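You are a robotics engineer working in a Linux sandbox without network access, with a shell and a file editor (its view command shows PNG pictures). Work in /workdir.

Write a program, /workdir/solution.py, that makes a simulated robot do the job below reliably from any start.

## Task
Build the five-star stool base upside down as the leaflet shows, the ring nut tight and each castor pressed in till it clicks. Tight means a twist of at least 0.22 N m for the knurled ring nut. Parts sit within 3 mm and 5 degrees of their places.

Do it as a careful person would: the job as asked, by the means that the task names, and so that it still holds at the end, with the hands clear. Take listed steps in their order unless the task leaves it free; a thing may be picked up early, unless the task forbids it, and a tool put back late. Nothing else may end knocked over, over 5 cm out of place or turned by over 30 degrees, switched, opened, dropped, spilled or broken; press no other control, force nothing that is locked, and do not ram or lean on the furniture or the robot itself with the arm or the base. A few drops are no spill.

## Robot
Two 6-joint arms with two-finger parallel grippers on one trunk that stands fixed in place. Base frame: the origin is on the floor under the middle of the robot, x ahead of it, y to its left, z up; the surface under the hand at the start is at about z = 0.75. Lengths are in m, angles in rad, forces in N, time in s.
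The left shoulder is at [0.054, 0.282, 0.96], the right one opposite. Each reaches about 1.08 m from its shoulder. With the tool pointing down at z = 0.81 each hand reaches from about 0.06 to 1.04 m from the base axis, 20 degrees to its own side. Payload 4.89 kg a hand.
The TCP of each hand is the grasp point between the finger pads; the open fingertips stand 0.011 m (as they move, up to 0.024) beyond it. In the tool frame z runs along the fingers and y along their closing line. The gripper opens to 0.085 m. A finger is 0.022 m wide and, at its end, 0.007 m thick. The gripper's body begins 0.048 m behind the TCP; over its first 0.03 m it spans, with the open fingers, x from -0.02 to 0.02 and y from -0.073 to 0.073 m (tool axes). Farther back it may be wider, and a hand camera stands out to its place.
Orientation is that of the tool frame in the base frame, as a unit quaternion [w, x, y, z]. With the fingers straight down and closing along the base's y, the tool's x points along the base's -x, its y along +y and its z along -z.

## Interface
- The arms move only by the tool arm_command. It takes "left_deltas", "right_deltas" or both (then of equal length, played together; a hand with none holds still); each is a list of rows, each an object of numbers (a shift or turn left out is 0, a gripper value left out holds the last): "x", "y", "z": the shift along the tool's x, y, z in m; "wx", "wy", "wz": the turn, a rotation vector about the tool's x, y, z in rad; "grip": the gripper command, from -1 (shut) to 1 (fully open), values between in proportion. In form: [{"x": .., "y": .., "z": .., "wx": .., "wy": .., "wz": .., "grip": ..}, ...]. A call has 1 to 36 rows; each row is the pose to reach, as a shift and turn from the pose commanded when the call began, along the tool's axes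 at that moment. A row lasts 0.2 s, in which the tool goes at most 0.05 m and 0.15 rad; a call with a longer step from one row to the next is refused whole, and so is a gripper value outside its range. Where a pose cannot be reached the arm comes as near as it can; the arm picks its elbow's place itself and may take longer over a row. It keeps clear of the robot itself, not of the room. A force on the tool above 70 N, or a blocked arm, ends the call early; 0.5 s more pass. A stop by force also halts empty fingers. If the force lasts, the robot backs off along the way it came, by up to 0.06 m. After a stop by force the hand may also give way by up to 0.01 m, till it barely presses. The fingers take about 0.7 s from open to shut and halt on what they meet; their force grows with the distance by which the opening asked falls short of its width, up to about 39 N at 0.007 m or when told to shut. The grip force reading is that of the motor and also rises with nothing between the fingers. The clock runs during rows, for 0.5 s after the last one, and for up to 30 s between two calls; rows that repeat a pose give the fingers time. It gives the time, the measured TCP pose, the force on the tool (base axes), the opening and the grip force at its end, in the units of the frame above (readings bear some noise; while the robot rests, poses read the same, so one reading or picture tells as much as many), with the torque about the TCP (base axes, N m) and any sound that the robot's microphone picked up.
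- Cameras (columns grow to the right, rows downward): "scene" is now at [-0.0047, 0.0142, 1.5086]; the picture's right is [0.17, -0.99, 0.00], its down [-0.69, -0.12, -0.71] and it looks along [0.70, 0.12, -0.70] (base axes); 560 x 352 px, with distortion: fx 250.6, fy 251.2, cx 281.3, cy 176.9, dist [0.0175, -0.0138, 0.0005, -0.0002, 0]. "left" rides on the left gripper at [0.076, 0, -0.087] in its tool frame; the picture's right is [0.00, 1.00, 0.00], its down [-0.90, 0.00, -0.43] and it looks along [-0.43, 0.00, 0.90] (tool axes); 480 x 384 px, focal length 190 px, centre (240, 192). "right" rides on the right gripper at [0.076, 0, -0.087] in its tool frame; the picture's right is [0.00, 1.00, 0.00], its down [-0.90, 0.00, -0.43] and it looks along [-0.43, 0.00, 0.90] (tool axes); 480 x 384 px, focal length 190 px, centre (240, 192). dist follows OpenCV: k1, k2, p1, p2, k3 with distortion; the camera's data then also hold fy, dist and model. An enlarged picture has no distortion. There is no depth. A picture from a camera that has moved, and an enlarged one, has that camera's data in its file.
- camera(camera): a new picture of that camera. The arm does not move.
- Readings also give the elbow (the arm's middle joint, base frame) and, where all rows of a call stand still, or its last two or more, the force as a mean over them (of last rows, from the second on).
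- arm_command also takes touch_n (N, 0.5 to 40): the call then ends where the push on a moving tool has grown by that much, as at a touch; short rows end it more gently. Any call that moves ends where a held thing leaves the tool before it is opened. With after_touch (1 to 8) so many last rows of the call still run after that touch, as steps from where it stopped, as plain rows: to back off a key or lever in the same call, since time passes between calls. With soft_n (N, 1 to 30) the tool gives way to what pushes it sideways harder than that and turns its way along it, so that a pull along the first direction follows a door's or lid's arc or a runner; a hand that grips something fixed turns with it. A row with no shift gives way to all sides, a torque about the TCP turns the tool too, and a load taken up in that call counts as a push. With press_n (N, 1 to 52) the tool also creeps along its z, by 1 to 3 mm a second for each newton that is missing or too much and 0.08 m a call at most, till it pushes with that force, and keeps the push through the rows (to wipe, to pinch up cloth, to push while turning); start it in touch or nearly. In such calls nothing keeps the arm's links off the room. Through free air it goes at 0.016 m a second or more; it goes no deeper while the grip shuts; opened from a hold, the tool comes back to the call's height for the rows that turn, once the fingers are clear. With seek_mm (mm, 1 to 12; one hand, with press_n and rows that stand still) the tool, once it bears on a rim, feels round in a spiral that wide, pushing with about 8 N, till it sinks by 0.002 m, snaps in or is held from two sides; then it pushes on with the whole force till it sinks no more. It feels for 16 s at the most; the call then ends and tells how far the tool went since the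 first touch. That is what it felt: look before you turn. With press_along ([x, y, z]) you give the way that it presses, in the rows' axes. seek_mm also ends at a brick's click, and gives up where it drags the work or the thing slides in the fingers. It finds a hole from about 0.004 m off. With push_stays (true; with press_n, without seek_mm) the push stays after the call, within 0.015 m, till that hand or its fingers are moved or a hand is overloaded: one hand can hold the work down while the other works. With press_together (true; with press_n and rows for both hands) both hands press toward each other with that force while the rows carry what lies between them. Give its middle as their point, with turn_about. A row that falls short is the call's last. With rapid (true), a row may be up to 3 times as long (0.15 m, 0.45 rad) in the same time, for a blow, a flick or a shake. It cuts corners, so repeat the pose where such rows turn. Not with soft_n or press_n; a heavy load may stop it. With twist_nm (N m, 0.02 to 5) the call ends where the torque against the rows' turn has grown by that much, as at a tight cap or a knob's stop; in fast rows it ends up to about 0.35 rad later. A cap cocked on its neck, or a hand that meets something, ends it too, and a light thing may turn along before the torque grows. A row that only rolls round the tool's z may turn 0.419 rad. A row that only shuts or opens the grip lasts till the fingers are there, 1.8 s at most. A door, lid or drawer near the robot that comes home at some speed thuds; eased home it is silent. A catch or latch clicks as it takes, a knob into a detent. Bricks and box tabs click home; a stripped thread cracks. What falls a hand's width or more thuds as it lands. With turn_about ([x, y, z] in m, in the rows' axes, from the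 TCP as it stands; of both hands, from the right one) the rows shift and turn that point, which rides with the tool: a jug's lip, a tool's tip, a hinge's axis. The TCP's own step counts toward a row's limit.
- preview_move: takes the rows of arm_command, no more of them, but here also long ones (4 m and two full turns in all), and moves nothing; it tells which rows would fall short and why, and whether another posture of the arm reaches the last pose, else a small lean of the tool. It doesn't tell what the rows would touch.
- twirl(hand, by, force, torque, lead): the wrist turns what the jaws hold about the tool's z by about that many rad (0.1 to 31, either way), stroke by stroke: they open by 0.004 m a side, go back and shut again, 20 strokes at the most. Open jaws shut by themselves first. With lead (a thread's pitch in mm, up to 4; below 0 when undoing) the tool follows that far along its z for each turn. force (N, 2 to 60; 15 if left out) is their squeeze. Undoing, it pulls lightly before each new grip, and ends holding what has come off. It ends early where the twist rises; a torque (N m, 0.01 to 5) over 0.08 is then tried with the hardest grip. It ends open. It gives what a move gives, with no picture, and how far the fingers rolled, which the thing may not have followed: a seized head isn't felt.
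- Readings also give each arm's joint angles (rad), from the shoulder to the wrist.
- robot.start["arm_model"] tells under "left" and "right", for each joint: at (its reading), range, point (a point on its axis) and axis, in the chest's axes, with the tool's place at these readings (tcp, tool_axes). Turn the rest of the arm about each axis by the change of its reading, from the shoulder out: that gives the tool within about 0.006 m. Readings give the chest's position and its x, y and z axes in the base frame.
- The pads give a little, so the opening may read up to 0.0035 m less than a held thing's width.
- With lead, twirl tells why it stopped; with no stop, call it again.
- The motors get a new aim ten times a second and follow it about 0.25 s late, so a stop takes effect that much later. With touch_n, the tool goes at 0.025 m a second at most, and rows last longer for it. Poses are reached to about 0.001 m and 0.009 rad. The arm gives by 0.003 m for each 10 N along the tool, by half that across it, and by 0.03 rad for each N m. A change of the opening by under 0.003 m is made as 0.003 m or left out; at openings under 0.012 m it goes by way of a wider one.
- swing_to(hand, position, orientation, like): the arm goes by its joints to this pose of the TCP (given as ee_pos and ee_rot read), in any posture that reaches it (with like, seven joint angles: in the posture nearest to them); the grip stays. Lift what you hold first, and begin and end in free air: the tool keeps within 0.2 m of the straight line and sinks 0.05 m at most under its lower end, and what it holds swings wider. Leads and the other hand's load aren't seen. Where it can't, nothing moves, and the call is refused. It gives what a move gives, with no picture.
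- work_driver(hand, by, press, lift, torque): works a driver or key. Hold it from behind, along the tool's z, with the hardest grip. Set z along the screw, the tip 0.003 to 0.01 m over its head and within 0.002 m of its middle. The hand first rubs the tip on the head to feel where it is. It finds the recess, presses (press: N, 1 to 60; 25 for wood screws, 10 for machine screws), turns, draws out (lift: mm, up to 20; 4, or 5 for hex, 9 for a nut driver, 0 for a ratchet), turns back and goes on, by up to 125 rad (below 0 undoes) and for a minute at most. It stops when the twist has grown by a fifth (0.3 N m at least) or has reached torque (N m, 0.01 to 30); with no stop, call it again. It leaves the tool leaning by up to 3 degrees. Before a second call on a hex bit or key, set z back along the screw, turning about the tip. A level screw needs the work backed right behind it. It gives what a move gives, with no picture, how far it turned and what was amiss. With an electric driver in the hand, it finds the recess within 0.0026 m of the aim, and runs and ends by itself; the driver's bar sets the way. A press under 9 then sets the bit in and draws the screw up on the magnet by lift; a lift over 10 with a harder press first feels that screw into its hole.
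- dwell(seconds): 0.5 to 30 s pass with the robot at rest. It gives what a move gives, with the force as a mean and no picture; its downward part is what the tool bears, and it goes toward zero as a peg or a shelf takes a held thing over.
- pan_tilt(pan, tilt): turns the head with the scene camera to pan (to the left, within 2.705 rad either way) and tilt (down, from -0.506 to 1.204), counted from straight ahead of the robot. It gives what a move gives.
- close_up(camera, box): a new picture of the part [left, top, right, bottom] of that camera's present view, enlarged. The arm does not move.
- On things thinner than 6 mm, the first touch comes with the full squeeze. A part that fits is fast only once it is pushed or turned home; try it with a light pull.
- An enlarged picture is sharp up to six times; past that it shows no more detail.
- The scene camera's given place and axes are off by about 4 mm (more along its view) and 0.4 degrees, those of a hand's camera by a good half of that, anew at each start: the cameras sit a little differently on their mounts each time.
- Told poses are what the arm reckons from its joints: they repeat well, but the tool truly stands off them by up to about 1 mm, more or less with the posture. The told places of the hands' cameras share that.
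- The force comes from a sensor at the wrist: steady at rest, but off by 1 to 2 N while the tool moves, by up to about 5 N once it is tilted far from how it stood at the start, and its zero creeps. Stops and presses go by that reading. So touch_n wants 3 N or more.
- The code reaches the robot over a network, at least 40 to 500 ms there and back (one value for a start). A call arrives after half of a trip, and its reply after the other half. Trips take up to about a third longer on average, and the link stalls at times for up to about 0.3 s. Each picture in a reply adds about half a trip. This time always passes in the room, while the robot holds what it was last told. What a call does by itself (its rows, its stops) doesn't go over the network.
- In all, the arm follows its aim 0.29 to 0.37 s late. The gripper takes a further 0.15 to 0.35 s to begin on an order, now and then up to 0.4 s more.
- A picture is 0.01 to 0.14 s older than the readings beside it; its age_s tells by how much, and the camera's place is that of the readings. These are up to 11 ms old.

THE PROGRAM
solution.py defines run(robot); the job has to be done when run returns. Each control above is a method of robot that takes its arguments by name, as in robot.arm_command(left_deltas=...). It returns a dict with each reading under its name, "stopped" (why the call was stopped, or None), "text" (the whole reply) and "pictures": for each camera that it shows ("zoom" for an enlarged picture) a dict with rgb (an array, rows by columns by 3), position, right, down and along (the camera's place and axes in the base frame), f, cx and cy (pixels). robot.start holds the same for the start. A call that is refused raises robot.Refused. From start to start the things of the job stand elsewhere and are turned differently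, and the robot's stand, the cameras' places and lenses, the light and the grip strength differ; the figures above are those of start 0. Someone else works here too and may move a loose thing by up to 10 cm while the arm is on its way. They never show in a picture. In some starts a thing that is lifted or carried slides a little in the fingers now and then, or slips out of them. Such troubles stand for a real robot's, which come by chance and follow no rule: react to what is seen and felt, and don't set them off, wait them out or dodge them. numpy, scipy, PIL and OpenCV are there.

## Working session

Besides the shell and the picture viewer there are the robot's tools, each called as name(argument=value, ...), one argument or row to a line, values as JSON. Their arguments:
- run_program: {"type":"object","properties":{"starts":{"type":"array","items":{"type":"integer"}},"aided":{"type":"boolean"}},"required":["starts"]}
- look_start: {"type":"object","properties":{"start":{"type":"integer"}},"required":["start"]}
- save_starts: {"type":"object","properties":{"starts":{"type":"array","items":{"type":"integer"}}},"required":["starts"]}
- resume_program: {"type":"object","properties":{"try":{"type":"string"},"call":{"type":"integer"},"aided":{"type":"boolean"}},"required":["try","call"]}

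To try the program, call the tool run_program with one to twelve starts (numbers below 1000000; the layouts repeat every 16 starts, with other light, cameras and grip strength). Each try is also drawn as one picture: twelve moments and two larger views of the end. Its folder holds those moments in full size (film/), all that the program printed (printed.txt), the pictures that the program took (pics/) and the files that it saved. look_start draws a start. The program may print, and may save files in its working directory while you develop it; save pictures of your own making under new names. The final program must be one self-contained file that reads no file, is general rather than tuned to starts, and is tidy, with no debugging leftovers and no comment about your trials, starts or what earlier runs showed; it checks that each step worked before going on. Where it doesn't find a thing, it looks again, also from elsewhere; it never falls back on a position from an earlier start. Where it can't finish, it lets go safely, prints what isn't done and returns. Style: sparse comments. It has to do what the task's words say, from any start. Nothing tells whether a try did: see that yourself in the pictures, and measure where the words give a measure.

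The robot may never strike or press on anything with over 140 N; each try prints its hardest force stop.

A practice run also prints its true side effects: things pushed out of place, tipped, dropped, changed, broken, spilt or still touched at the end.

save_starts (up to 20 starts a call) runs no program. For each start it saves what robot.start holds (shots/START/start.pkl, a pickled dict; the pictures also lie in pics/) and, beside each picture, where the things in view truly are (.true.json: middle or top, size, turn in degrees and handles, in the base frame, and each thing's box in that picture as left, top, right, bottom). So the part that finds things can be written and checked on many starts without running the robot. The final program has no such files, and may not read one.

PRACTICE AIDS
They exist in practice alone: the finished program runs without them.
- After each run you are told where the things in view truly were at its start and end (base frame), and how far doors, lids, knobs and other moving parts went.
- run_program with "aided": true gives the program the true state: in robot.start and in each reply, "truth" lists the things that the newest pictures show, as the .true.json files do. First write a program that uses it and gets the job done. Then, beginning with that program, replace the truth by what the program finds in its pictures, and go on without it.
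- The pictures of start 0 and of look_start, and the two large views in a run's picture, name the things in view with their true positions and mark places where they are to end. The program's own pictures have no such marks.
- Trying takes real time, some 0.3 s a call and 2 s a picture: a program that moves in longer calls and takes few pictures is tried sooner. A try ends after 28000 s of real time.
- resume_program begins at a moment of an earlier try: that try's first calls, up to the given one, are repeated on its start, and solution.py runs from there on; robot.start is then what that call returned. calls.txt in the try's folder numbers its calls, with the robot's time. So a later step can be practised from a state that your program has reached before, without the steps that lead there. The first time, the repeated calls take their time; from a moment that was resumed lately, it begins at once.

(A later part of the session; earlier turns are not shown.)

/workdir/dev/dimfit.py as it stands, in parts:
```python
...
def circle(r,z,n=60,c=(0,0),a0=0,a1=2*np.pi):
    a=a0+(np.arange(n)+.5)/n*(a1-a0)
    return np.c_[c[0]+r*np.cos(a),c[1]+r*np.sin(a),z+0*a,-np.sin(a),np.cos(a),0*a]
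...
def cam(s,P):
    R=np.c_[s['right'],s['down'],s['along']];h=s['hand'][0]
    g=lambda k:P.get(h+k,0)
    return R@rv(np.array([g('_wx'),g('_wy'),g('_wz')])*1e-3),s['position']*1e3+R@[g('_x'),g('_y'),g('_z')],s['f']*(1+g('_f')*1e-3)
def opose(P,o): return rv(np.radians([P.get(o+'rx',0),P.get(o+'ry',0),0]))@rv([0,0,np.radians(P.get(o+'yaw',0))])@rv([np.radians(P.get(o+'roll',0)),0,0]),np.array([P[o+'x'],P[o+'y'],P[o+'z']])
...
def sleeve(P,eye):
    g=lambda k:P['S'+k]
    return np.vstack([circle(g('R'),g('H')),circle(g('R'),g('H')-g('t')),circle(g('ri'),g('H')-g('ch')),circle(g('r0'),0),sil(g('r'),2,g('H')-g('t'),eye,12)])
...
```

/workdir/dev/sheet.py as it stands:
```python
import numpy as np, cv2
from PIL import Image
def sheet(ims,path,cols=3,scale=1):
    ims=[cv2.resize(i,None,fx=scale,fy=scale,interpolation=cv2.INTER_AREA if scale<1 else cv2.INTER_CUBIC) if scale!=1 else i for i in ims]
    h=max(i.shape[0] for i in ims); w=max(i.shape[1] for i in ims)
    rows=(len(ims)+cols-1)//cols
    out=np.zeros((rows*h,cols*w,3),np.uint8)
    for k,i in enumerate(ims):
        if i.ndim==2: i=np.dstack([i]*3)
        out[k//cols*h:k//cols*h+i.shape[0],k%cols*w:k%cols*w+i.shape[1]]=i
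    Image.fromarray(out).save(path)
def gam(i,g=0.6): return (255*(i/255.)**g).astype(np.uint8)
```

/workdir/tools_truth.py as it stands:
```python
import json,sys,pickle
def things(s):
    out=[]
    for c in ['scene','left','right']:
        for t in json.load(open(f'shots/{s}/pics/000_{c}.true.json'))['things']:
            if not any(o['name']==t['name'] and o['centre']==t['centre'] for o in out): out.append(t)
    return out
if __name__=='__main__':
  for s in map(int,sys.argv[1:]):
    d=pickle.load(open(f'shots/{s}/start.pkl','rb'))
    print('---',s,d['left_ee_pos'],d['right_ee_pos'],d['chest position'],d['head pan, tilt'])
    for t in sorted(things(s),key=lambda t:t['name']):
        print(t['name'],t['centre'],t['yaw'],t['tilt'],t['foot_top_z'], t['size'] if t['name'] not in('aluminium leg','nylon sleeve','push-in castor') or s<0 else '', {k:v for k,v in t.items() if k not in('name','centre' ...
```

View /workdir/pics/a.png

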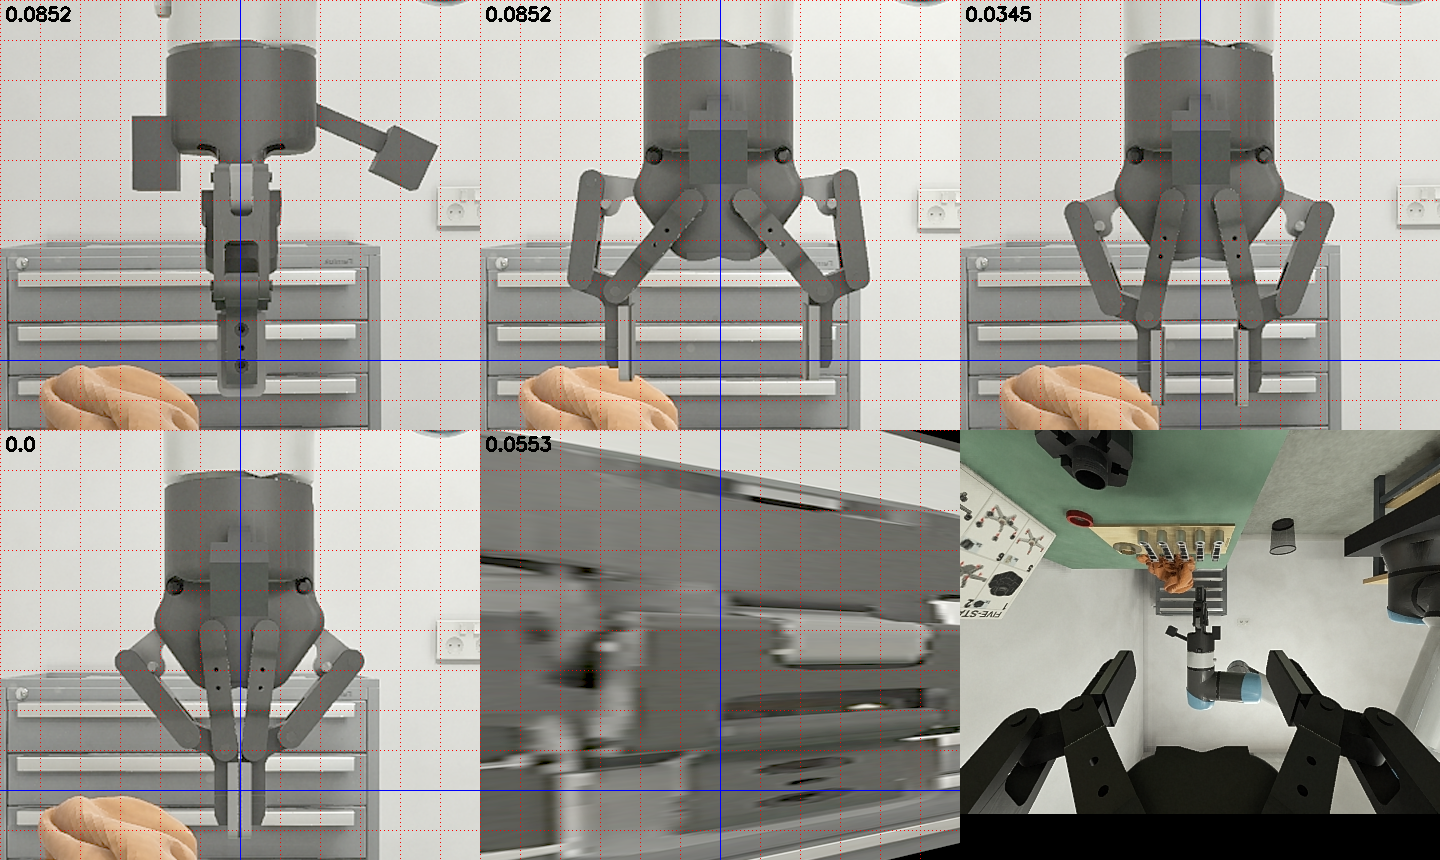

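```bash
mkdir -p /workdir/src; cd /workdir/src; cat > 10_geom.py <<'E'
"""Builds the five-star stool base: hub, legs, plate, ring nut, sleeves, castors.

Parts are found and measured by fitting edge models to the hand cameras' pictures.
Lengths are in mm, angles in rad, and poses are 4 x 4 matrices in the base frame.
"""
from collections import namedtuple
from functools import cached_property, reduce
from itertools import product

import cv2
import numpy as np
from numpy.linalg import inv, norm
from scipy.spatial.transform import Rotation

X, Y, Z = np.eye(3)
DEG = np.pi / 180
TABLE = 750.0
BOARD = 9.0


# ---------------------------------------------------------------- geometry

def shift(*offset):
    pose = np.eye(4)
    pose[:3, 3] = np.hstack(offset)
    return pose


def turn(vector):
    pose = np.eye(4)
    pose[:3, :3] = cv2.Rodrigues(np.array(vector, float))[0]
    return pose


def frame(x, y, z, origin):
    pose = np.eye(4)
    pose[:3] = np.column_stack([x, y, z, origin])
    return pose


def apply(pose, points):
    """Points carried by one pose or by each of a stack of poses."""
    moved = np.asarray(points) @ np.swapaxes(pose[..., :3, :3], -1, -2)
    return moved + (pose[..., None, :3, 3] if np.ndim(points) > 1 else pose[..., :3, 3])


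def about(point, vector):
    return shift(point) @ turn(vector) @ shift(-np.asarray(point))


def rotvec(pose):
    return Rotation.from_matrix(pose[:3, :3]).as_rotvec()


def unit(v):
    return v / (norm(v, axis=-1, keepdims=True) + 1e-12)


def level(angle):
    return np.array([np.cos(angle), np.sin(angle), 0])


def tilt_of(pose):
    return np.arccos(np.clip(pose[..., 2, 2], -1, 1))


def spins(step, span=360):
    return [turn(Z * a * DEG) for a in np.arange(0, span, step)]


def leans(*angles):
    return [np.eye(4)] + [turn(level(a * DEG) * b * DEG) for b in angles for a in range(0, 360, 45)]


def disc(radius, step):
    side = np.arange(-(radius // step), radius // step + 1) * step
    x, y = np.meshgrid(side, side)
    return np.dstack([x, y, 0.0 * x])[np.hypot(x, y) <= radius]


E
cat > 20_shapes.py <<'E'
# ---------------------------------------------------------------- part models

def slab(v, low, high):
    return np.abs(v - (low + high) / 2) - (high - low) / 2


def common(*distances):
    return reduce(np.maximum, distances)


def joined(*distances):
    return reduce(np.minimum, distances)


def radial(x, y):
    return np.sqrt(x * x + y * y)


def ring(radius, z, x=0, y=0, arc=(0, 360), spacing=2.0):
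    count = max(int((arc[1] - arc[0]) * DEG * radius / spacing), 20)
    a = np.linspace(*arc, count, endpoint=False) * DEG
    return np.column_stack([x + radius * np.cos(a), y + radius * np.sin(a), z + 0 * a,
                            -np.sin(a), np.cos(a), 0 * a])


def line(*corners, spacing=2.0):
    rows = []
    for p, q in zip(np.array(corners, float), np.array(corners[1:], float)):
        count = max(int(norm(q - p) / spacing), 2)
        part = (np.arange(count)[:, None] + 0.7) / (count + 0.4)
        rows.append(np.hstack([p + part * (q - p), np.tile(unit(q - p), (count, 1))]))
    return np.vstack(rows)


def placed(pose, edges):
    edges = np.vstack(edges)
    return np.hstack([apply(pose, edges[:, :3]), edges[:, 3:] @ pose[:3, :3].T])


def mirrored(*edges):
    return [*edges, placed(np.diag([1.0, -1, 1, 1]), edges)]


class Shape:
    """A rigid part: a distance function, sharp edges (point, tangent) and round flanks."""
    RAY = np.cumsum(np.geomspace(0.8, 5, 48)).astype(np.float32)
    flanks = ()
    round = False
    rests = (np.eye(4),)
    yaws = (np.eye(4),)
    grain = 3.0

    def __init__(self):
        self.edges = np.vstack(self.edges)
        self.middle = np.array(self.middle, float)
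        self.radius = norm(self.edges[:, :3] - self.middle, axis=1).max()
        _, first = np.unique(self.edges[:, :3] // 7, axis=0, return_index=True)
        self.hull = self.edges[first, :3]
        self.sketches = {}

    def hides(self, points, eye):
        points = points.astype(np.float32)
        ray = unit(eye.astype(np.float32) - points)
        steps = self.RAY[self.RAY < 1.5 * self.radius]
        x, y, z = (points[:, k, None] + ray[:, k, None] * steps for k in range(3))
        return (self.solid(x, y, z) < -0.2).any(axis=1)

    def outline(self, eye):
        """The edges that show from a point given in the part's own frame."""
        edges = [self.edges]
        for pose, radius, low, high in self.flanks:
            x, y, _ = apply(inv(pose), eye)
            half = np.arccos(min(radius / (np.hypot(x, y) + 1e-9), 1))
            for side in (-half, half):
                foot = radius * level(np.arctan2(y, x) + side)
                edges.append(placed(pose, [line(foot + Z * low, foot + Z * high, spacing=1.2)]))
        edges = np.vstack(edges)
        edges = edges[np.abs((unit(eye - edges[:, :3]) * edges[:, 3:]).sum(axis=1)) < 0.96]
        return edges[~self.hides(edges[:, :3], eye)]

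    def sketch(self, eye):
        """A thinned outline, shared between nearby viewpoints."""
        offset = eye - self.middle
        key = (*np.round(unit(offset) * 6).astype(int), round(2 * np.log(norm(offset))))
        if key not in self.sketches:
            edges = self.outline(eye)
            self.sketches[key] = edges[np.linspace(0, len(edges) - 1, 110).astype(int)]
        return self.sketches[key]

    def distance(self, pose, points):
        local = (points - pose[:3, 3]) @ pose[:3, :3]
        return self.solid(local[..., 0], local[..., 1], local[..., 2])

    def bottom(self, pose):
        return apply(pose, self.edges[:, :3])[:, 2].min()


class Hub(Shape):
    name, colours, middle, yaws = 'hub', ('dark',), (0, 0, 36), spins(6, 72)
    TOP, SPIGOT = 36.0, 66.0
    edges = [placed(spin, mirrored(
        line((27.24, 0, 36), (27.24, 11.4, 36), (39.1, 11.4, 36), (39.1, 6.5, 36),
             (52.36, 6.5, 36), (52.36, 30.3, 36), (48.69, 35.37, 36)),
        line((52.36, 0, 1.6), (52.36, 30.3, 1.6), (48.69, 35.37, 1.6), spacing=3),
        line((52.36, 6.5, 6), (52.36, 6.5, 35), spacing=4))) for spin in spins(72)]
    edges += [ring(18.67, 65.8)]

    @staticmethod
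    def solid(x, y, z):
        r = radial(x, y)
        a = np.abs((np.arctan2(y, x) + 36 * DEG) % (72 * DEG) - 36 * DEG)
        u, v = r * np.cos(a), r * np.sin(a)
        body = common(u - 52.36, r * np.cos(a - 36 * DEG) - 60.18, slab(z, 0, 36))
        slot = common(4 - z, 27.24 - u, joined(v - 6.5, common(u - 39.1, v - 11.4)))
        return joined(common(body, -slot), common(r - 22.4, r + z - 86, slab(z, 0, 65.8)))


class Leg(Shape):
    """Its frame is the hub's when it sits in the first slot."""
    name, colours, middle, yaws = 'leg', ('dark', 'light'), (118, 0, 28), spins(4)
    SOCKET = (193.0, 0, 33.8)
    flanks = [(shift(193, 0, 0), 15.25, 4, 32)]
    grain = 4.0

    def __init__(self):
        def rim(x, inset=0.0, drop=0.0):
            return x, self.half_width(x) - inset, self.height(x) - drop

        half = [line((27.7, 0, 36), (27.7, 10.95, 36), (38.7, 10.95, 36), (38.7, 6.05, 36),
                     (53.2, 6.05, 36), rim(53.2), spacing=1.2),
                line(rim(53.2, drop=1), rim(177, drop=1), spacing=4),
                line((27.7, 10.95, 9), (27.7, 10.95, 36), spacing=3),
                line((53.2, 14.6, 33), (53.2, 14.6, 0), (177, 9.5, 0), spacing=8)]
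        for near in 59.56 + 28.69 * np.arange(4):
            a, b = rim(near, 2.67), rim(near + 24.54, 2.67)
            half.append(line((a[0], 0, a[2]), a, b, (b[0], 0, b[2]), spacing=2.5))
        self.edges = mirrored(*half) + [ring(15.35, 33.8, 193, spacing=1.2), ring(8.0, 33.3, 193)]
        super().__init__()

    @staticmethod
    def half_width(x):
        return 14.64 - 0.04167 * (x - 53)

    @staticmethod
    def height(x):
        return 35.9 - 0.0913 * (x - 53)

    def solid(self, x, y, z):
        v = np.abs(y)
        tee = joined(common(slab(x, 27.7, 38.7), v - 10.95), common(slab(x, 30, 56), v - 6.05))
        beam = common(slab(x, 53.2, 181), v - self.half_width(x), z - self.height(x) + 1, -z)
        boss = common(slab(radial(x - 193, y), 8.3, 15.25), slab(z, 0, 33.8))
        return joined(common(tee, slab(z, 5, 36)), beam, boss)


class Plate(Shape):
    name, colours, middle, round = 'retaining plate', ('light', 'wood'), (0, 0, 10), True
    HEIGHT = 16.0
    edges = [ring(48.45, 4.2), ring(48.45, 0, spacing=6), ring(27.7, 16), ring(22.86, 16),
             ring(22.86, 1.4)]

    @staticmethod
    def solid(x, y, z):
        r = radial(x, y)
        return joined(common(slab(r, 22.86, 48.45), slab(z, 0, 4.2)),
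                      common(slab(r, 22.86, 27.7), slab(z, 0, 16)))


class Nut(Shape):
    name, colours, middle, round = 'ring nut', ('red',), (0, 0, 8), True
    edges = [ring(28.17, 15.4), ring(22.6, 15.4), ring(22.6, 1.5), ring(28.17, 0.5, spacing=4)]

    @staticmethod
    def solid(x, y, z):
        return common(slab(radial(x, y), 22.6, 28.17), slab(z, 0, 15.4))


class Sleeve(Shape):
    name, colours, middle, round = 'sleeve', ('light',), (0, 0, 15), True
    SHANK, HEIGHT = 20.0, 23.5
    rests = [np.eye(4)] + [spin @ turn(Y * 80 * DEG) for spin in spins(15)] + [turn(Y * np.pi)]
    edges = [ring(11.5, 23.5, spacing=1.2), ring(11.5, 20, spacing=1.5), ring(5.7, 22.6, spacing=1.2),
             ring(7.7, 0.6, spacing=1.2)]
    flanks = [(np.eye(4), 8.0, 2.5, 20)]
    grain = 2.0

    @staticmethod
    def solid(x, y, z):
        r = radial(x, y)
        outer = joined(common(r - 8, r - z - 7.1, slab(z, 0, 23)), common(r - 11.5, slab(z, 20, 23.5)))
        return common(outer, 5.7 + np.maximum(z - 22.6, 0) - r)


class Castor(Shape):
    """Its origin is the stem's tip; the stem runs along z and the wheels trail along x."""
    name, colours, middle, yaws = 'castor', ('dark',), (16, 0, 58.2), spins(12)
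    STEM = 19.1
    AXLE = frame(Z, -X, -Y, middle)
    rests = [turn(X * 90 * DEG), turn(X * -90 * DEG), turn(Y * 108 * DEG), turn(Y * -86 * DEG)]
    edges = mirrored(placed(AXLE, [
        ring(15.9, 24.6, spacing=3), ring(20.9, 24.6), ring(24.85, 23.1), ring(24.85, 6.85),
        ring(29.3, 21.3, arc=(98, 259)),
        line((-4.1, 29, 0), (-4.1, 29, 21)), line((-4.1, -29, 0), (-4.1, -29, 21))]))
    edges += [ring(4.3, 0), ring(9, 19.1), ring(9, 21.65)]
    flanks = [(AXLE, 25, 9, 21), (AXLE, 25, -21, -9), (np.eye(4), 5.4, 2, 18), (np.eye(4), 9.2, 22, 32)]

    @staticmethod
    def solid(x, y, z):
        r, q, v = radial(x - 16, z - 58.2), radial(x, y), np.abs(y)
        wheels = common(r - 24.85, slab(v, 5.5, 24.6), (r + np.abs(v - 15) - 33) * 0.7)
        hood = common(slab(r, 26, 29.3), v - 21.3, z - 54.1)
        stem = joined(common(q - 5.3, q - z - 4.3, slab(z, 0, 30)), common(q - 9, slab(z, 19.1, 42)))
        return joined(wheels, hood, stem, common(r - 21, v - 6))


class Board(Shape):
    """A plywood board with round posts, each given as x, y, radius and height."""
    colours, middle, yaws, grain = ('wood',), (0, 0, BOARD), spins(2), 6.0

    def __init__(self, name, length, posts):
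        self.name, self.half, self.posts = name, (length / 2, 107.0), posts
        a, b = self.half
        self.edges = mirrored(line((a, 0, BOARD), (a, b, BOARD), (-a, b, BOARD), (-a, 0, BOARD), spacing=6))
        self.edges += [ring(radius, height, x, y, spacing=4) for x, y, radius, height in posts]
        super().__init__()

    def solid(self, x, y, z):
        posts = [common(radial(x - a, y - b) - radius, z - height) for a, b, radius, height in self.posts]
        return joined(common(np.abs(x) - self.half[0], np.abs(y) - self.half[1], z - BOARD), *posts)


HUB, LEG, PLATE, NUT, SLEEVE, CASTOR = Hub(), Leg(), Plate(), Nut(), Sleeve(), Castor()
KIT = {HUB: 1, LEG: 5, PLATE: 1, NUT: 1, CASTOR: 5, SLEEVE: 5}
HOLDERS = [(-149.5 + 70 * k, 20 if k % 2 else -51.5, 11.5, 27.0) for k in range(5)]
LEG_BOARD = Board('leg board', 411, [(151, 41, 11.5, 19.0)])
CASTOR_BOARD = Board('castor board', 366, HOLDERS + [(-149 + 67.5 * k, 76.5, 5, 17.0) for k in range(5)])


E
cat > 30_vision.py <<'E'
# ---------------------------------------------------------------- vision

Match = namedtuple('Match', 'pose score')
CHROMA = {'green': (-0.36, -0.18), 'wood': (0.15, -0.38), 'grey': (0.0, 0.0), 'red': (1.15, -0.05),
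          'orange': (0.65, -0.6), 'blue': (-0.35, 0.42)}
FREE = (20, 20, 20, 0.3, 0.3, 0.3)
FLAT = (20, 20, 0.3, 0.001, 0.001, 0.3)
BINS = 12


class View:
    """One picture of a hand's camera."""

    def __init__(self, picture, hand):
        self.rgb, self.f, self.hand = np.asarray(picture['rgb'], np.float32), picture['f'], hand
        self.centre = np.array([picture['cx'], picture['cy']]) - 0.5
        self.size = np.array(self.rgb.shape[1::-1])
        self.told = camera_pose(picture)
        self.screens = []
        self.maps = {}

    @property
    def pose(self):
        return self.told @ self.hand.mount

    @property
    def eye(self):
        return self.pose[:3, 3]

    def project(self, points):
        pose = self.pose
        local = (points - pose[:3, 3]) @ pose[:3, :3]
        return local[..., :2] / np.maximum(local[..., 2:], 1) * self.f + self.centre

    def ground(self, pixels, height):
        rays = np.column_stack([(pixels - self.centre) / self.f, np.ones(len(pixels))]) @ self.pose[:3, :3].T
        return self.eye + rays * (height - self.eye[2]) / np.minimum(rays[:, 2:], -0.01)

    def inset(self, points):
        pixels = self.project(points)
        return np.minimum(pixels, self.size - 1 - pixels).min(axis=-1)

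    def scale(self, point):
        return self.f / max((point - self.eye) @ self.pose[:3, 2], 1)

    def screened(self, points):
        """Which points lie behind the fingers or another known thing."""
        hidden = np.zeros(len(points), bool)
        rays = unit(self.eye - points)
        for shape, pose in self.screens:
            offset = apply(pose, shape.middle) - points
            along = (offset * rays).sum(axis=1)
            near = (norm(offset - rays * along[:, None], axis=1) < shape.radius) & (along > -shape.radius)
            if near.any():
                steps = np.maximum(along[near, None] + np.arange(-shape.radius, shape.radius, 3), 2.5)
                probes = points[near, None] + rays[near, None] * steps[..., None]
                hidden[near] |= (shape.distance(pose, probes) < np.minimum(steps / 10 - 0.5, 0.7)).any(axis=1)
        return hidden

    @cached_property
    def gradient(self):
        soft = cv2.GaussianBlur(np.sqrt(self.rgb + 4) * 16, (0, 0), 0.8)
        return cv2.Sobel(soft, -1, 1, 0) / 8, cv2.Sobel(soft, -1, 0, 1) / 8

    @cached_property
    def noise(self):
        return max(2.5, 3.2 * np.percentile(norm(np.dstack(self.gradient), axis=2), 25))

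    @cached_property
    def colours(self):
        soft = np.log(cv2.GaussianBlur(self.rgb, (0, 0), 1.0) + 6)
        chroma = soft[..., ::2] - soft[..., 1:2]
        table = np.array(list(CHROMA.values()), np.float32)
        cast = np.zeros(2, np.float32)
        for _ in range(3):
            sample = chroma[::6, ::6].reshape(-1, 2)
            kind = norm(sample[:, None] - cast - table, axis=2).argmin(axis=1)
            cast = np.clip(np.median(sample - table[kind], axis=0), -0.1, 0.1)
        kind = norm(chroma[..., None, :] - cast - table, axis=3).argmin(axis=2)
        masks = {name: kind == k for k, name in enumerate(CHROMA)}
        bench = kind < 2
        light = soft[..., 1] - np.median((soft[..., 1] - 0.2 * kind)[bench] if bench.any() else soft)
        masks['dark'], masks['light'] = masks['grey'] & (light < 0.05), masks['grey'] & (light > -0.1)
        return masks

    def share(self, colours, points, width):
        """How much of a patch of that width round each point has one of the colours."""
        mask = np.any([self.colours[c] for c in colours], axis=0).astype(np.float32)
        side = int(width * self.scale(points.mean(axis=0))) | 1
        u, v = np.clip(np.rint(self.project(points)), 0, self.size - 1).astype(int).T
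        return cv2.blur(mask, (side, side))[v, u]

    def nearness(self, blur):
        """For each edge direction, how near each pixel is to such an edge; -1 beyond the picture."""
        blur = 1.4 ** round(np.log(max(blur, 1)) / np.log(1.4))
        if blur not in self.maps:
            gx, gy = self.gradient
            strongest = (gx * gx + gy * gy).argmax(axis=2)[..., None]
            gx, gy = (np.take_along_axis(g, strongest, 2)[..., 0] for g in (gx, gy))
            found = cv2.Canny(np.int16(gx * 50), np.int16(gy * 50), 30 * self.noise, 50 * self.noise,
                              L2gradient=True) > 0
            angle = np.arctan2(gy, gx) / np.pi * BINS
            maps = []
            for k in range(BINS):
                alike = found & (np.abs((angle - k + BINS / 2) % BINS - BINS / 2) < 1.3)
                near = np.exp(-0.5 * (cv2.distanceTransform(np.uint8(~alike), cv2.DIST_L2, 3).clip(0, 99) / blur) ** 2)
                maps.append(np.pad(np.int8(near * 100), 1, constant_values=-1))
            self.maps[blur] = np.array(maps)
        return self.maps[blur]

    def edges_near(self, pixels, normals, reach):
        """The offset along each normal to the likeliest edge, and whether there is one."""
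        steps = np.linspace(-reach, reach, 2 * int(min(4 * reach, 24)) + 1)
        probes = (pixels[:, None] + normals[:, None] * steps[:, None]).astype(np.float32)
        gx, gy = (cv2.remap(g, probes, None, cv2.INTER_CUBIC) for g in self.gradient)
        nx, ny = normals.T[..., None, None]
        across, along = norm(gx * nx + gy * ny, axis=2), norm(gy * nx - gx * ny, axis=2)
        peak = (across > self.noise) & (along < 0.5 * across)
        peak[:, 1:-1] &= (across[:, 1:-1] >= across[:, :-2]) & (across[:, 1:-1] > across[:, 2:])
        peak[:, [0, -1]] = False
        merit = peak * np.sqrt(across) * np.exp(-(steps / reach) ** 2)
        return steps[merit.argmax(axis=1)], peak.any(axis=1)

    def visible(self, shape, pose):
        edges = shape.outline(apply(inv(pose), self.eye))
        edges = edges[self.inset(apply(pose, edges[:, :3])) > 3]
        return edges[~self.screened(apply(pose, edges[:, :3]))]

    def trace(self, pose, edges):
        points = apply(pose, edges[:, :3])
        pixels = self.project(points)
        tangents = unit(self.project(points + 0.1 * edges[:, 3:] @ pose[:3, :3].T) - pixels)
        return points, pixels, tangents[:, ::-1] * (-1, 1)


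def camera_pose(picture):
    axes = np.column_stack([picture[k] for k in ('right', 'down', 'along')])
    return frame(*Rotation.from_matrix(axes).as_matrix().T, np.array(picture['position']) * 1000)


def support(shape, pose, views):
    """The share of the part's outline that the pictures confirm."""
    hits = [np.zeros(3)]
    for view in views:
        edges = view.visible(shape, pose)
        if len(edges):
            points, pixels, normals = view.trace(pose, edges)
            hits.append(view.edges_near(pixels, normals, max(1.3, 0.55 * view.scale(points[0])))[1])
    return np.hstack(hits).mean()


def misfit(view, pose, edges, pivot, reach):
    """Edge errors in pixels, and their slopes by a move of the part and by one of the camera."""
    points, pixels, normals = view.trace(pose, edges)
    reach = max(reach * view.scale(pivot), 1.8)
    offsets, found = view.edges_near(pixels, normals, reach)
    axes = view.pose[:3, :3]
    local = (points - view.eye) @ axes
    slope = np.column_stack([normals, -(normals * local[:, :2]).sum(axis=1) / local[:, 2]]) * view.f / local[:, 2:]
    by_part = np.hstack([slope @ axes.T, np.cross(points - pivot, slope @ axes.T)])
    by_camera = -np.hstack([slope, np.cross(local, slope)])
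    return np.column_stack([offsets, 0 * offsets + 0.22 * reach, by_part, by_camera])[found]


def solve(rows, spread, drift):
    """A robust least-squares step, held to a prior of that spread from which it has drifted so far."""
    offsets, widths, slopes = rows[:, 0], rows[:, 1], rows[:, 2:2 + len(spread)]
    stiffness = (1.5 / np.array(spread)) ** 2
    step = np.zeros(len(spread))
    for power in (0.5, 1, 1, 1, 2, 2):
        weights = (1 + ((offsets - slopes @ step) / widths) ** 2) ** -power
        step = np.linalg.solve(slopes.T @ (slopes * weights[:, None]) + np.diag(stiffness),
                               slopes.T @ (weights * offsets) - stiffness * drift)
    return step


def fit(shape, pose, views, spread=FREE, reaches=(3, 2.5, 2, 1.5, 1, 1, 0.6, 0.5)):
    drift = np.zeros(6)
    for k, reach in enumerate(reaches):
        if k % 3 == 0:
            seen = [(view, view.visible(shape, pose)) for view in views]
        pivot = apply(pose, shape.middle)
        rows = [misfit(view, pose, edges, pivot, reach) for view, edges in seen if len(edges)]
        if not rows:
            return Match(pose, 0.0)
        step = solve(np.vstack(rows), spread, drift)
        drift += step
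        pose = shift(step[:3]) @ about(pivot, step[3:]) @ pose
    return Match(pose, support(shape, pose, views))


def fit_mount(shape, pose, views):
    """Corrects the mount of the camera that took these views of one part."""
    hand = views[0].hand
    for reach in (5, 4, 3, 2, 2, 1.5, 1, 1, 0.6, 0.5):
        pivot = apply(pose, shape.middle)
        rows = np.vstack([misfit(view, pose, view.visible(shape, pose), pivot, reach) for view in views])
        drift = np.r_[np.zeros(6), hand.mount[:3, 3], rotvec(hand.mount)]
        step = solve(rows, FREE + (2, 2, 3, 0.005, 0.005, 0.005), drift)
        pose = shift(step[:3]) @ about(pivot, step[3:6]) @ pose
        hand.mount = hand.mount @ shift(step[6:9]) @ turn(step[9:])
    return Match(pose, support(shape, pose, views))


def rank(shape, view, attitude, places, blur):
    """How well the outline matches with the part's middle at each of these nearby places."""
    centre = places.mean(axis=0)
    pose = shift(centre) @ attitude @ shift(-shape.middle)
    edges = shape.sketch(apply(inv(pose), view.eye))
    points, _, normals = view.trace(pose, edges)
    maps = view.nearness(blur * view.scale(centre))
    bins = np.rint(np.arctan2(normals[:, 1], normals[:, 0]) / np.pi * BINS).astype(np.int32) % BINS
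    axes = view.pose[:3, :3]
    body, moves = np.float32((points - view.eye) @ axes), np.float32((places - centre) @ axes)
    zoom = np.float32(view.f) / (moves[:, 2:] + body[:, 2])
    u, v = (((moves[:, k, None] + body[:, k]) * zoom + np.float32(view.centre[k] + 1.5))
            .clip(0, int(view.size[k]) + 1).astype(np.int32) for k in (0, 1))
    values = maps.take((bins * maps.shape[1] + v) * maps.shape[2] + u)
    return values.sum(axis=1) / np.maximum((values >= 0).sum(axis=1), 0.8 * len(edges)) / 100


def propose(shape, view, trials, blur):
    """Rough matches, best first, from (attitude, places) trials."""
    rough = []
    for attitude, places in trials:
        scores = rank(shape, view, attitude, places, blur)
        rough.append(Match(shift(places[scores.argmax()]) @ attitude @ shift(-shape.middle), scores.max()))
    return sorted(rough, key=lambda match: -match.score)


def apart(shape, a, b):
    """How far two poses of a part differ, in mm at its ends."""
    ends = shape.middle + shape.radius * np.array([Z, -Z] if shape.round else [X, -X, Y, Z])
    return norm(apply(a, ends) - apply(b, ends), axis=1).max()


def distinct(shape, matches, count):
    kept = []
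    for match in matches:
        if all(apart(shape, match.pose, other.pose) > 0.15 * shape.radius + 2 for other in kept):
            kept.append(match)
            if len(kept) == count:
                break
    return kept


def best_of(matches):
    return max(matches, key=lambda match: match.score, default=Match(None, 0.0))


E
cd ../dev; cat > off.py <<'E'
import glob,pickle,time,sys,types
src=''.join(open(f).read() for f in sorted(glob.glob('/workdir/src/[0-8]*.py')))
open('/workdir/dev/sol.py','w').write(src)
from sol import *
from sheet import *
np.set_printoptions(precision=2,suppress=True,linewidth=200)
def load(run):
    S=pickle.load(open(glob.glob(f'/workdir/runs/{run}/shots.pkl')[0],'rb'))
    H={h:types.SimpleNamespace(mount=np.eye(4),name=h) for h in('left','right')}
    V=[View(s,H[s['hand']]) for s in S]
    for v,s in zip(V,S):v.name=s['name']
    return V
def overlay(v,items,g=.8,text=''):
    im=gam(v.rgb.astype(np.uint8),g).copy()
    for shape,pose in items:
        e=v.visible(shape,pose)
        if not len(e):continue
        p,u,n=v.trace(pose,e);f=v.edges_near(u,n,max(1.3,.55*v.scale(p[0])))[1]
        for a,b in zip(u,f): cv2.circle(im,tuple((a*16).astype(int)),11,(0,255,0) if b else (255,0,255),-1,cv2.LINE_AA,4)
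    cv2.putText(im,text,(4,16),0,.5,(255,255,0),1)
    return im
def classes(v):
    im=np.zeros(v.rgb.shape,np.uint8)
    for k,c in dict(green=(0,120,0),wood=(200,160,80),red=(255,0,0),orange=(255,128,0),blue=(0,0,255),dark=(0,0,0),light=(255,255,255)).items(): im[v.colours[k]]=c
    im[v.colours['dark']&v.colours['light']]=128
    return im
E
python3 -c "
from off import *
out=[]
for r in (2,8,10,13):
    V=load(f'004_start{r}');out+=[classes(V[i]) for i in (0,4,7,9)];print([round(v.noise,1) for v in V])
V=load('003_start0');out+=[classes(V[i]) for i in (10,18,26,38)];print([round(v.noise,1) for v in V[::4]])
sheet(out,'../pics/a.png',4,.6)
"
```

```text
[np.float32(3.2), np.float32(2.8), np.float32(3.1), np.float32(2.6), np.float32(2.9), np.float32(3.7), np.float32(3.3), np.float32(2.9), np.float32(3.3), np.float32(2.9)]
[np.float32(2.6), 2.5, 2.5, 2.5, 2.5, np.float32(2.9), 2.5, np.float32(2.7), np.float32(2.9), 2.5]
[np.float32(3.3), np.float32(2.6), np.float32(3.3), np.float32(2.5), np.float32(2.9), 2.5, 2.5, 2.5, 2.5, 2.5]
[np.float32(3.3), 2.5, np.float32(3.2), np.float32(2.5), np.float32(3.2), 2.5, 2.5, 2.5, 2.5, 2.5]
[2.5, 2.5, 2.5, np.float32(2.6), 2.5, 2.5, 2.5, 2.5, 2.5, 2.5, 2.5]
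```

View /workdir/pics/a.png

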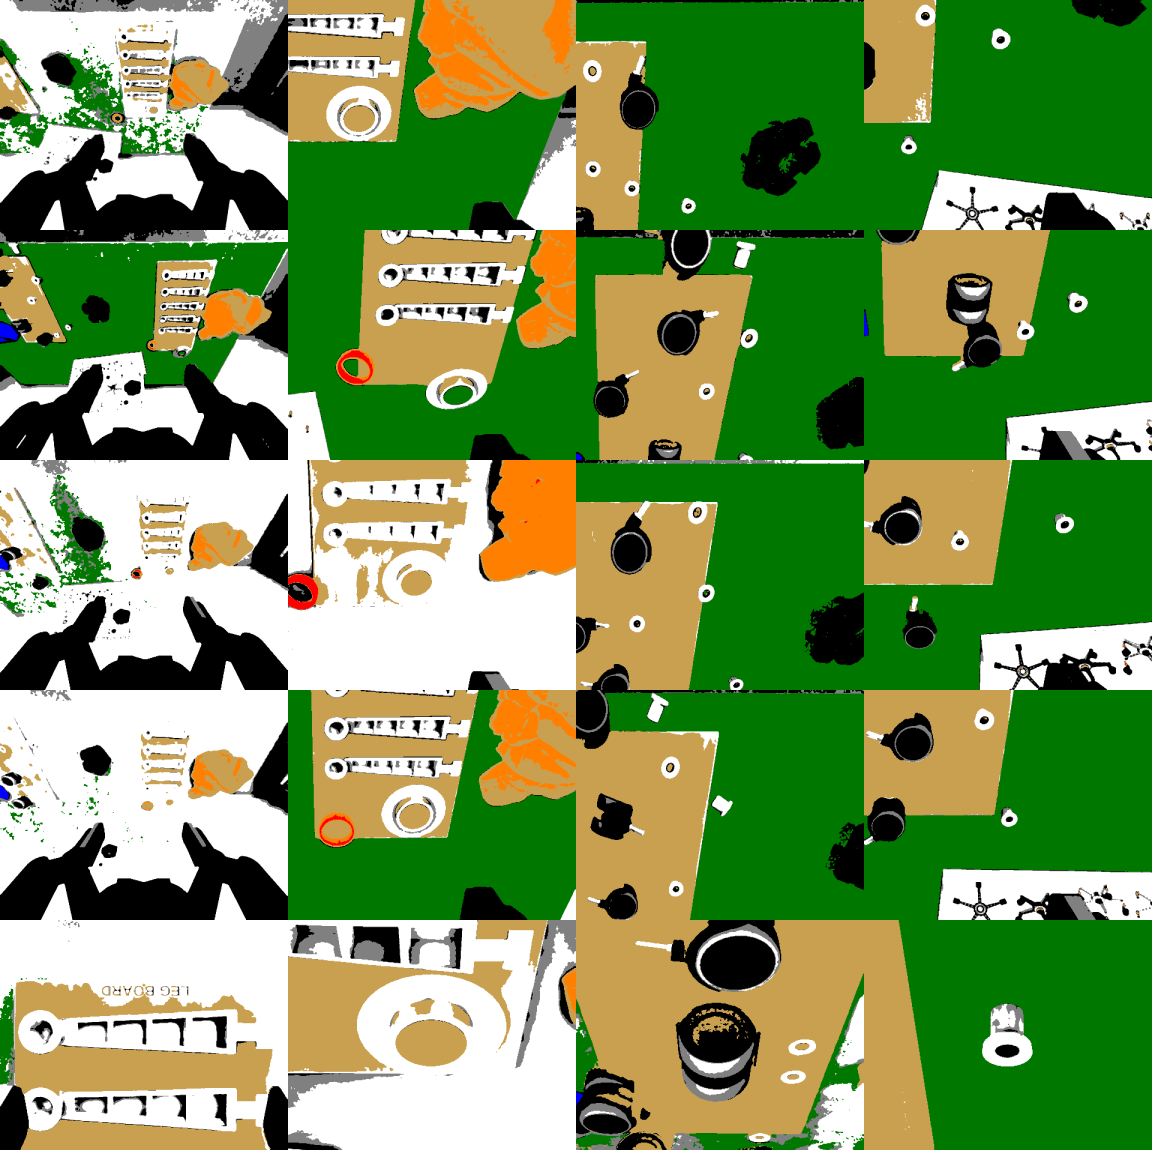

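```bash
cd /workdir/dev; python3 -c "
from off import *
sys.path.insert(0,'..');import os;os.chdir('..')
from tools_truth import things
out=[]
for s in range(16):
    d=pickle.load(open(f'shots/{s}/start.pkl','rb'))
    for h in('left','right'):
        v=View(d['pictures'][h],types.SimpleNamespace(mount=np.eye(4)))
        soft=np.log(cv2.GaussianBlur(v.rgb,(0,0),1)+6)[:230];c=(soft[...,::2]-soft[...,1:2]).reshape(-1,2)
        H=np.histogram2d(-c[:,1],c[:,0],150,[[-.6,.9],[-.6,.9]])[0];im=np.dstack([np.uint8(np.clip(np.log1p(H)*42,0,255))]*3);im[60,::3]=(255,0,0);im[::3,60]=(255,0,0);im[::20,::20]=(0,255,0);im[0]=90;im[:,0]=90;out.append(im)
for r,idx in(('004_start10',range(5)),('003_start0',(0,9,10,14,18,22,25,26,30,34,38))):
  V=load(r)
  for i in idx:
        v=V[i];soft=np.log(cv2.GaussianBlur(v.rgb,(0,0),1)+6);c=(soft[...,::2]-soft[...,1:2]).reshape(-1,2)
        H=np.histogram2d(-c[:,1],c[:,0],150,[[-.6,.9],[-.6,.9]])[0];im=np.dstack([np.uint8(np.clip(np.log1p(H)*42,0,255))]*3);im[60,::3]=(255,0,0);im[::3,60]=(255,0,0);im[::20,::20]=(0,255,0);im[0]=90;im[:,0]=90;out.append(im)
sheet(out,'pics/a.png',8)
"
```

```text
(no output)
```

View /workdir/pics/a.png

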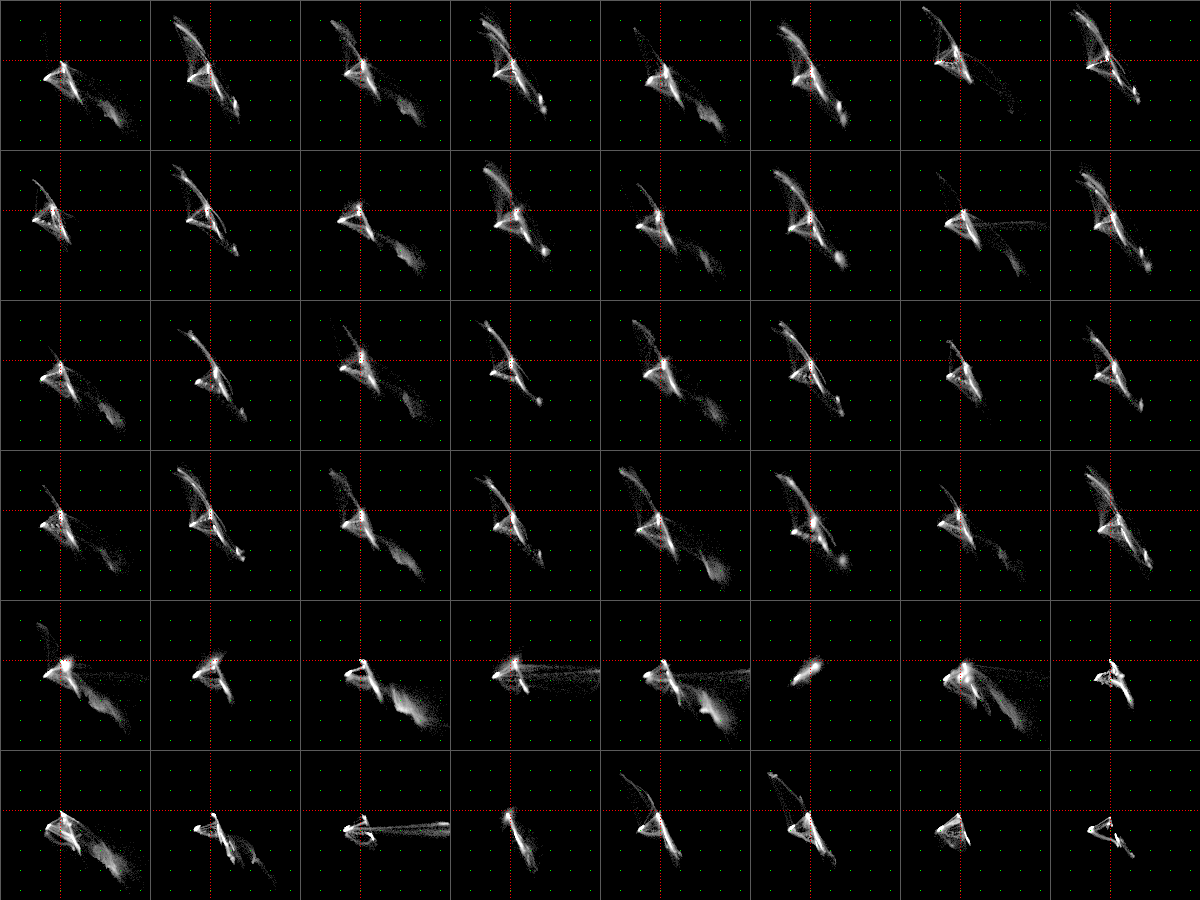

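```bash
cd /workdir/dev; python3 -c "
import numpy as np,json
def ray(k,u,v):
    p=json.load(open(f'../runs/002_start0/pics/00{k}_zoom.json'));return np.array(p['position'])*1e3,np.array(p['right'])*(u-p['cx'])/p['f']+np.array(p['down'])*(v-p['cy'])/p['f']+p['along']
def g(*a):
    c,d=ray(*a);return c+d*(750-c[2])/d[2]
A,B,C=g(6,89,231),g(7,371,334),g(7,443,177);e=(B-A)/np.linalg.norm(B-A);n=np.cross([0,0,1],e)
print(A,B,np.linalg.norm(B-A),(C-B)@n)
for F,a in((A,(4,104,19)),(B,(5,431,81))):
    c,d=ray(*a);T=c+d*((F-c)@e)/(d@e);print((T-F)@n,T[2]-750)
"
```

```text
[1115.34941328  485.36274952  750.        ] [1042.24308023   68.15764673  750.        ] 423.56184168141044 190.8422031125092
152.61216302356635 260.3651135502813
146.8898585083753 263.0629344489828
```

```bash
cd /workdir/src; python3 - <<'E'
import re
s=open('20_shapes.py').read()
s=s.replace('''HUB, LEG, PLATE, NUT, SLEEVE, CASTOR = Hub(), Leg(), Plate(), Nut(), Sleeve(), Castor()
''','''class Leaflet(Shape):
    name, colours, middle, grain = 'leaflet', ('light',), (30, 0, 52), 8.0
    yaws = [turn(Z * a * DEG) for a in range(-40, 41, 2)]
    edges = mirrored(line((0, 0, 0), (0, 212, 0), (60, 212, 104), spacing=6))

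    @staticmethod
    def solid(x, y, z):
        return common(slab(x, 0, 191), np.abs(y) - 212, z - 262, 0.5 * z - 0.866 * x)


HUB, LEG, PLATE, NUT, SLEEVE, CASTOR, LEAFLET = Hub(), Leg(), Plate(), Nut(), Sleeve(), Castor(), Leaflet()
''')
open('20_shapes.py','w').write(s)
s=open('30_vision.py').read()
a=s.index("CHROMA = ");b=s.index("FREE = ")
s=s[:a]+'''CHROMA = {'green': (-0.17, -0.11), 'wood': (0.1, -0.25), 'grey': (0.0, 0.0), 'red': (0.6, -0.08),
          'orange': (0.38, -0.45), 'blue': (-0.18, 0.28)}
'''+s[b:]
a=s.index("    @cached_property\n    def colours");b=s.index("        masks = {name")
s=s[:a]+'''    @cached_property
    def tones(self):
        soft = np.log(cv2.GaussianBlur(self.rgb, (0, 0), 1.0) + 6)
        return soft[..., 1], soft[..., ::2] - soft[..., 1:2]

    def cast(self):
        """The camera's colour cast, from the green of the bench."""
        chroma = self.tones[1].reshape(-1, 2)
        greenness = np.minimum(-chroma[:, 0], -chroma[:, 1])
        return np.median(chroma[greenness > np.percentile(greenness, 82)], axis=0) - CHROMA['green']

    @cached_property
    def colours(self):
        light, chroma = self.tones
        kind = norm(chroma[..., None, :] - self.hand.cast - np.float32([*CHROMA.values()]), axis=3).argmin(axis=2)
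'''+s[b:]
s=s.replace("light = soft[..., 1] - np.median((soft[..., 1] - 0.2 * kind)[bench] if bench.any() else soft)","light = light - np.median((light - 0.15 * kind)[bench] if bench.any() else light)")
s+='''def track(shape, views, attitudes, places, spread=FREE, tries=3):
    """The best match among these attitudes and places of the part's middle, refined."""
    rough = propose(shape, views[0], [(attitude, places) for attitude in attitudes], 0.45 * shape.grain)
    return best_of(fit(shape, match.pose, views, spread) for match in distinct(shape, rough, tries))


def attitude_of(pose):
    return shift(-pose[:3, 3]) @ pose


def settle(shape, match, views):
    """Improves a match by trying tilts and turns round it."""
    yaws = (0,) if shape.round else (0, -5 / shape.radius, 5 / shape.radius)
    for _ in range(3):
        attitudes = [lean @ turn(Z * yaw) @ attitude_of(match.pose) for lean in leans(8, 18) for yaw in yaws]
        places = apply(match.pose, shape.middle) + disc(9, 0.7 * shape.grain)
        before, match = match, best_of([match, track(shape, views, attitudes, places, NEAR)])
        if match.score < before.score + 0.03:
            break
    return match


'''
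s=s.replace("FLAT = ","NEAR = (20, 20, 2.5, 0.3, 0.3, 0.3)\nFLAT = ")
open('30_vision.py','w').write(s)
E
cat > 40_bench.py <<'E'
# ---------------------------------------------------------------- what lies on the bench

class Thing:
    def __init__(self, shape, pose):
        self.shape, self.pose = shape, pose
        self.seat = None
        self.failures = 0

    @property
    def middle(self):
        return apply(self.pose, self.shape.middle)


class Bench:
    """The known things, and the search for those that are missing."""
    AREA = (510, 1130), (-460, 900)

    def __init__(self):
        self.things = []

    def all(self, *shapes):
        return [thing for thing in self.things if thing.shape in shapes]

    def loose(self, *shapes):
        return [thing for thing in self.all(*shapes) if thing.seat is None]

    def floor(self, points):
        probes = points * (1, 1, 0) + Z * TABLE
        raised = [board.shape.distance(board.pose, probes) < 0 for board in self.all(LEG_BOARD, CASTOR_BOARD)]
        return TABLE + BOARD * np.any(raised, axis=0) + 0 * points[..., 2]

    def room(self, points, skip=(), radii=0.0):
        """The distance from each point to the nearest thing, reckoned up to 40 mm."""
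        room = np.minimum(points[..., 2] - TABLE, 40 + radii)
        for thing in self.things:
            if thing not in skip:
                offsets = points - thing.middle
                near = np.einsum('...i,...i', offsets, offsets) < (1.2 * thing.shape.radius + 40 + radii) ** 2
                if near.any():
                    room[near] = np.minimum(room[near], thing.shape.distance(thing.pose, points[near]))
        return room - radii

    def cells(self, shape, views):
        """Patches of the bench where the colours allow the part, each with its best view."""
        grid = np.meshgrid(*(np.arange(*span, shape.grain) for span in self.AREA), 0.0)
        places = np.stack(grid, axis=-1).reshape(-1, 3)
        places[:, 2] = self.floor(places) - shape.bottom(shape.rests[0] @ shift(-shape.middle))
        insets = np.array([view.inset(places) for view in views])
        for k, view in enumerate(views):
            mine = places[(insets.argmax(axis=0) == k) & (insets[k] > 0)]
            if len(mine):
                inner = view.share(shape.colours, mine, min(2 * shape.radius, 56))
                outer = view.share(shape.colours, mine, 5 * shape.radius)
                mine = mine[(inner > shape.cover) & (outer < 0.7)]
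            for other in self.all(*KIT, LEAFLET):
                mine = mine[other.shape.distance(other.pose, mine) > 5]
            labels = (mine[:, :2] // (16 * shape.grain)) @ (1000, 1)
            for label in np.unique(labels):
                yield view, mine[labels == label]

    def trials(self, shape, places):
        """The ways in which the part can rest at these places."""
        ground = places * (1, 1, 0) + self.floor(places)[:, None] * Z
        for rest in shape.rests:
            raised = ground - Z * shape.bottom(rest @ shift(-shape.middle))
            for yaw in shape.yaws:
                yield yaw @ rest, raised
        if shape is CASTOR:
            for hole in self.holes():
                if norm((places - hole)[:, :2], axis=1).min() < 22:
                    for yaw in shape.yaws:
                        yield yaw, hole + apply(yaw, shape.middle) + disc(6, 2)

    def holes(self):
        """Where the tip of an upright castor can be."""
        return ([apply(board.pose, (x, y, 11)) for board in self.all(CASTOR_BOARD) for x, y, *_ in HOLDERS]
                + [apply(sleeve.pose, Z * 7) for sleeve in self.all(SLEEVE) if sleeve.seat is not None])

    def find(self, shape, count, views):
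        """Adds parts of that shape from the views until there are so many."""
        rough = []
        for view, places in self.cells(shape, views):
            matches = propose(shape, view, self.trials(shape, places), 0.5 * shape.grain)
            rough += [(match, view) for match in distinct(shape, matches, 2)]
        rough.sort(key=lambda entry: -entry[0].score)
        spread = NEAR if shape in KIT else FLAT
        reaches = shape.grain * np.array([1.3, 1, 0.8, 0.6, 0.5, 0.4, 0.3, 0.2])
        fine = [(fit(shape, match.pose, [view], spread, reaches), view) for match, view in rough[:8 + 8 * count]]
        for match, view in sorted(fine, key=lambda entry: -entry[0].score):
            if len(self.all(shape)) < count and match.score > 0.3 and self.vacant(shape, match.pose):
                if shape in KIT:
                    match = settle(shape, match, [view])
                print('  cand', shape.name, apply(match.pose, shape.middle).round(), round(tilt_of(match.pose) / DEG), round(match.score, 2))  # DEV
                if match.score > shape.sure and self.vacant(shape, match.pose):
                    self.things.append(Thing(shape, match.pose))
        return len(self.all(shape)) == count

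    def vacant(self, shape, pose):
        points = apply(pose, shape.hull)
        return all(np.mean(other.shape.distance(other.pose, points) < 1) < 0.2
                   and norm(other.middle - apply(pose, shape.middle)) > 15 for other in self.all(*KIT))


E
sed -i "s/^    grain = 3.0$/    grain, cover, sure = 3.0, 0.25, 0.55/" 20_shapes.py
cd ../dev; cat > t1.py <<'E'
from off import *
for r in sys.argv[1:]:
    V=load(r);print(r)
    W=[v for v in V if v.name=='wide'];T=[v for v in V if v.name=='tile']
    for v in W:v.hand.cast=v.cast()
    b=Bench()
    for sh,n,vs in [(LEG_BOARD,1,W),(CASTOR_BOARD,1,W),(LEAFLET,1,W)]+[(s,n+1,T) for s,n in KIT.items()]:
        t=time.time();b.find(sh,n,vs);print(sh.name,len(b.all(sh)),round(time.time()-t,1))
    sheet([overlay(v,[(t.shape,t.pose) for t in b.things]) for v in V if v is not V[1]],'../pics/a.png',3)
E
python3 t1.py 004_start13 | awk '/cand/ && $NF<0.42 {next} {print}'
```

```text
004_start13
  cand leg board [788. 561. 750.] 0 0.88
leg board 1 2.0
  cand castor board [ 761. -112.  750.] 0 0.57
castor board 1 1.8Traceback (most recent call last):
  File "/workdir/dev/t1.py", line 8, in <module>
    t=time.time();b.find(sh,n,vs);print(sh.name,len(b.all(sh)),round(time.time()-t,1))
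                  ~~~~~~^^^^^^^^^
  File "/workdir/dev/sol.py", line 688, in find
    matches = propose(shape, view, self.trials(shape, places), 0.5 * shape.grain)
  File "/workdir/dev/sol.py", line 559, in propose
    scores = rank(shape, view, attitude, places, blur)
  File "/workdir/dev/sol.py", line 542, in rank
    edges = shape.sketch(apply(inv(pose), view.eye))
  File "/workdir/dev/sol.py", line 167, in sketch
    self.sketches[key] = edges[np.linspace(0, len(edges) - 1, 110).astype(int)]
                         ~~~~~^^^^^^^^^^^^^^^^^^^^^^^^^^^^^^^^^^^^^^^^^^^^^^^^^
IndexError: index 0 is out of bounds for axis 0 with size 0
```

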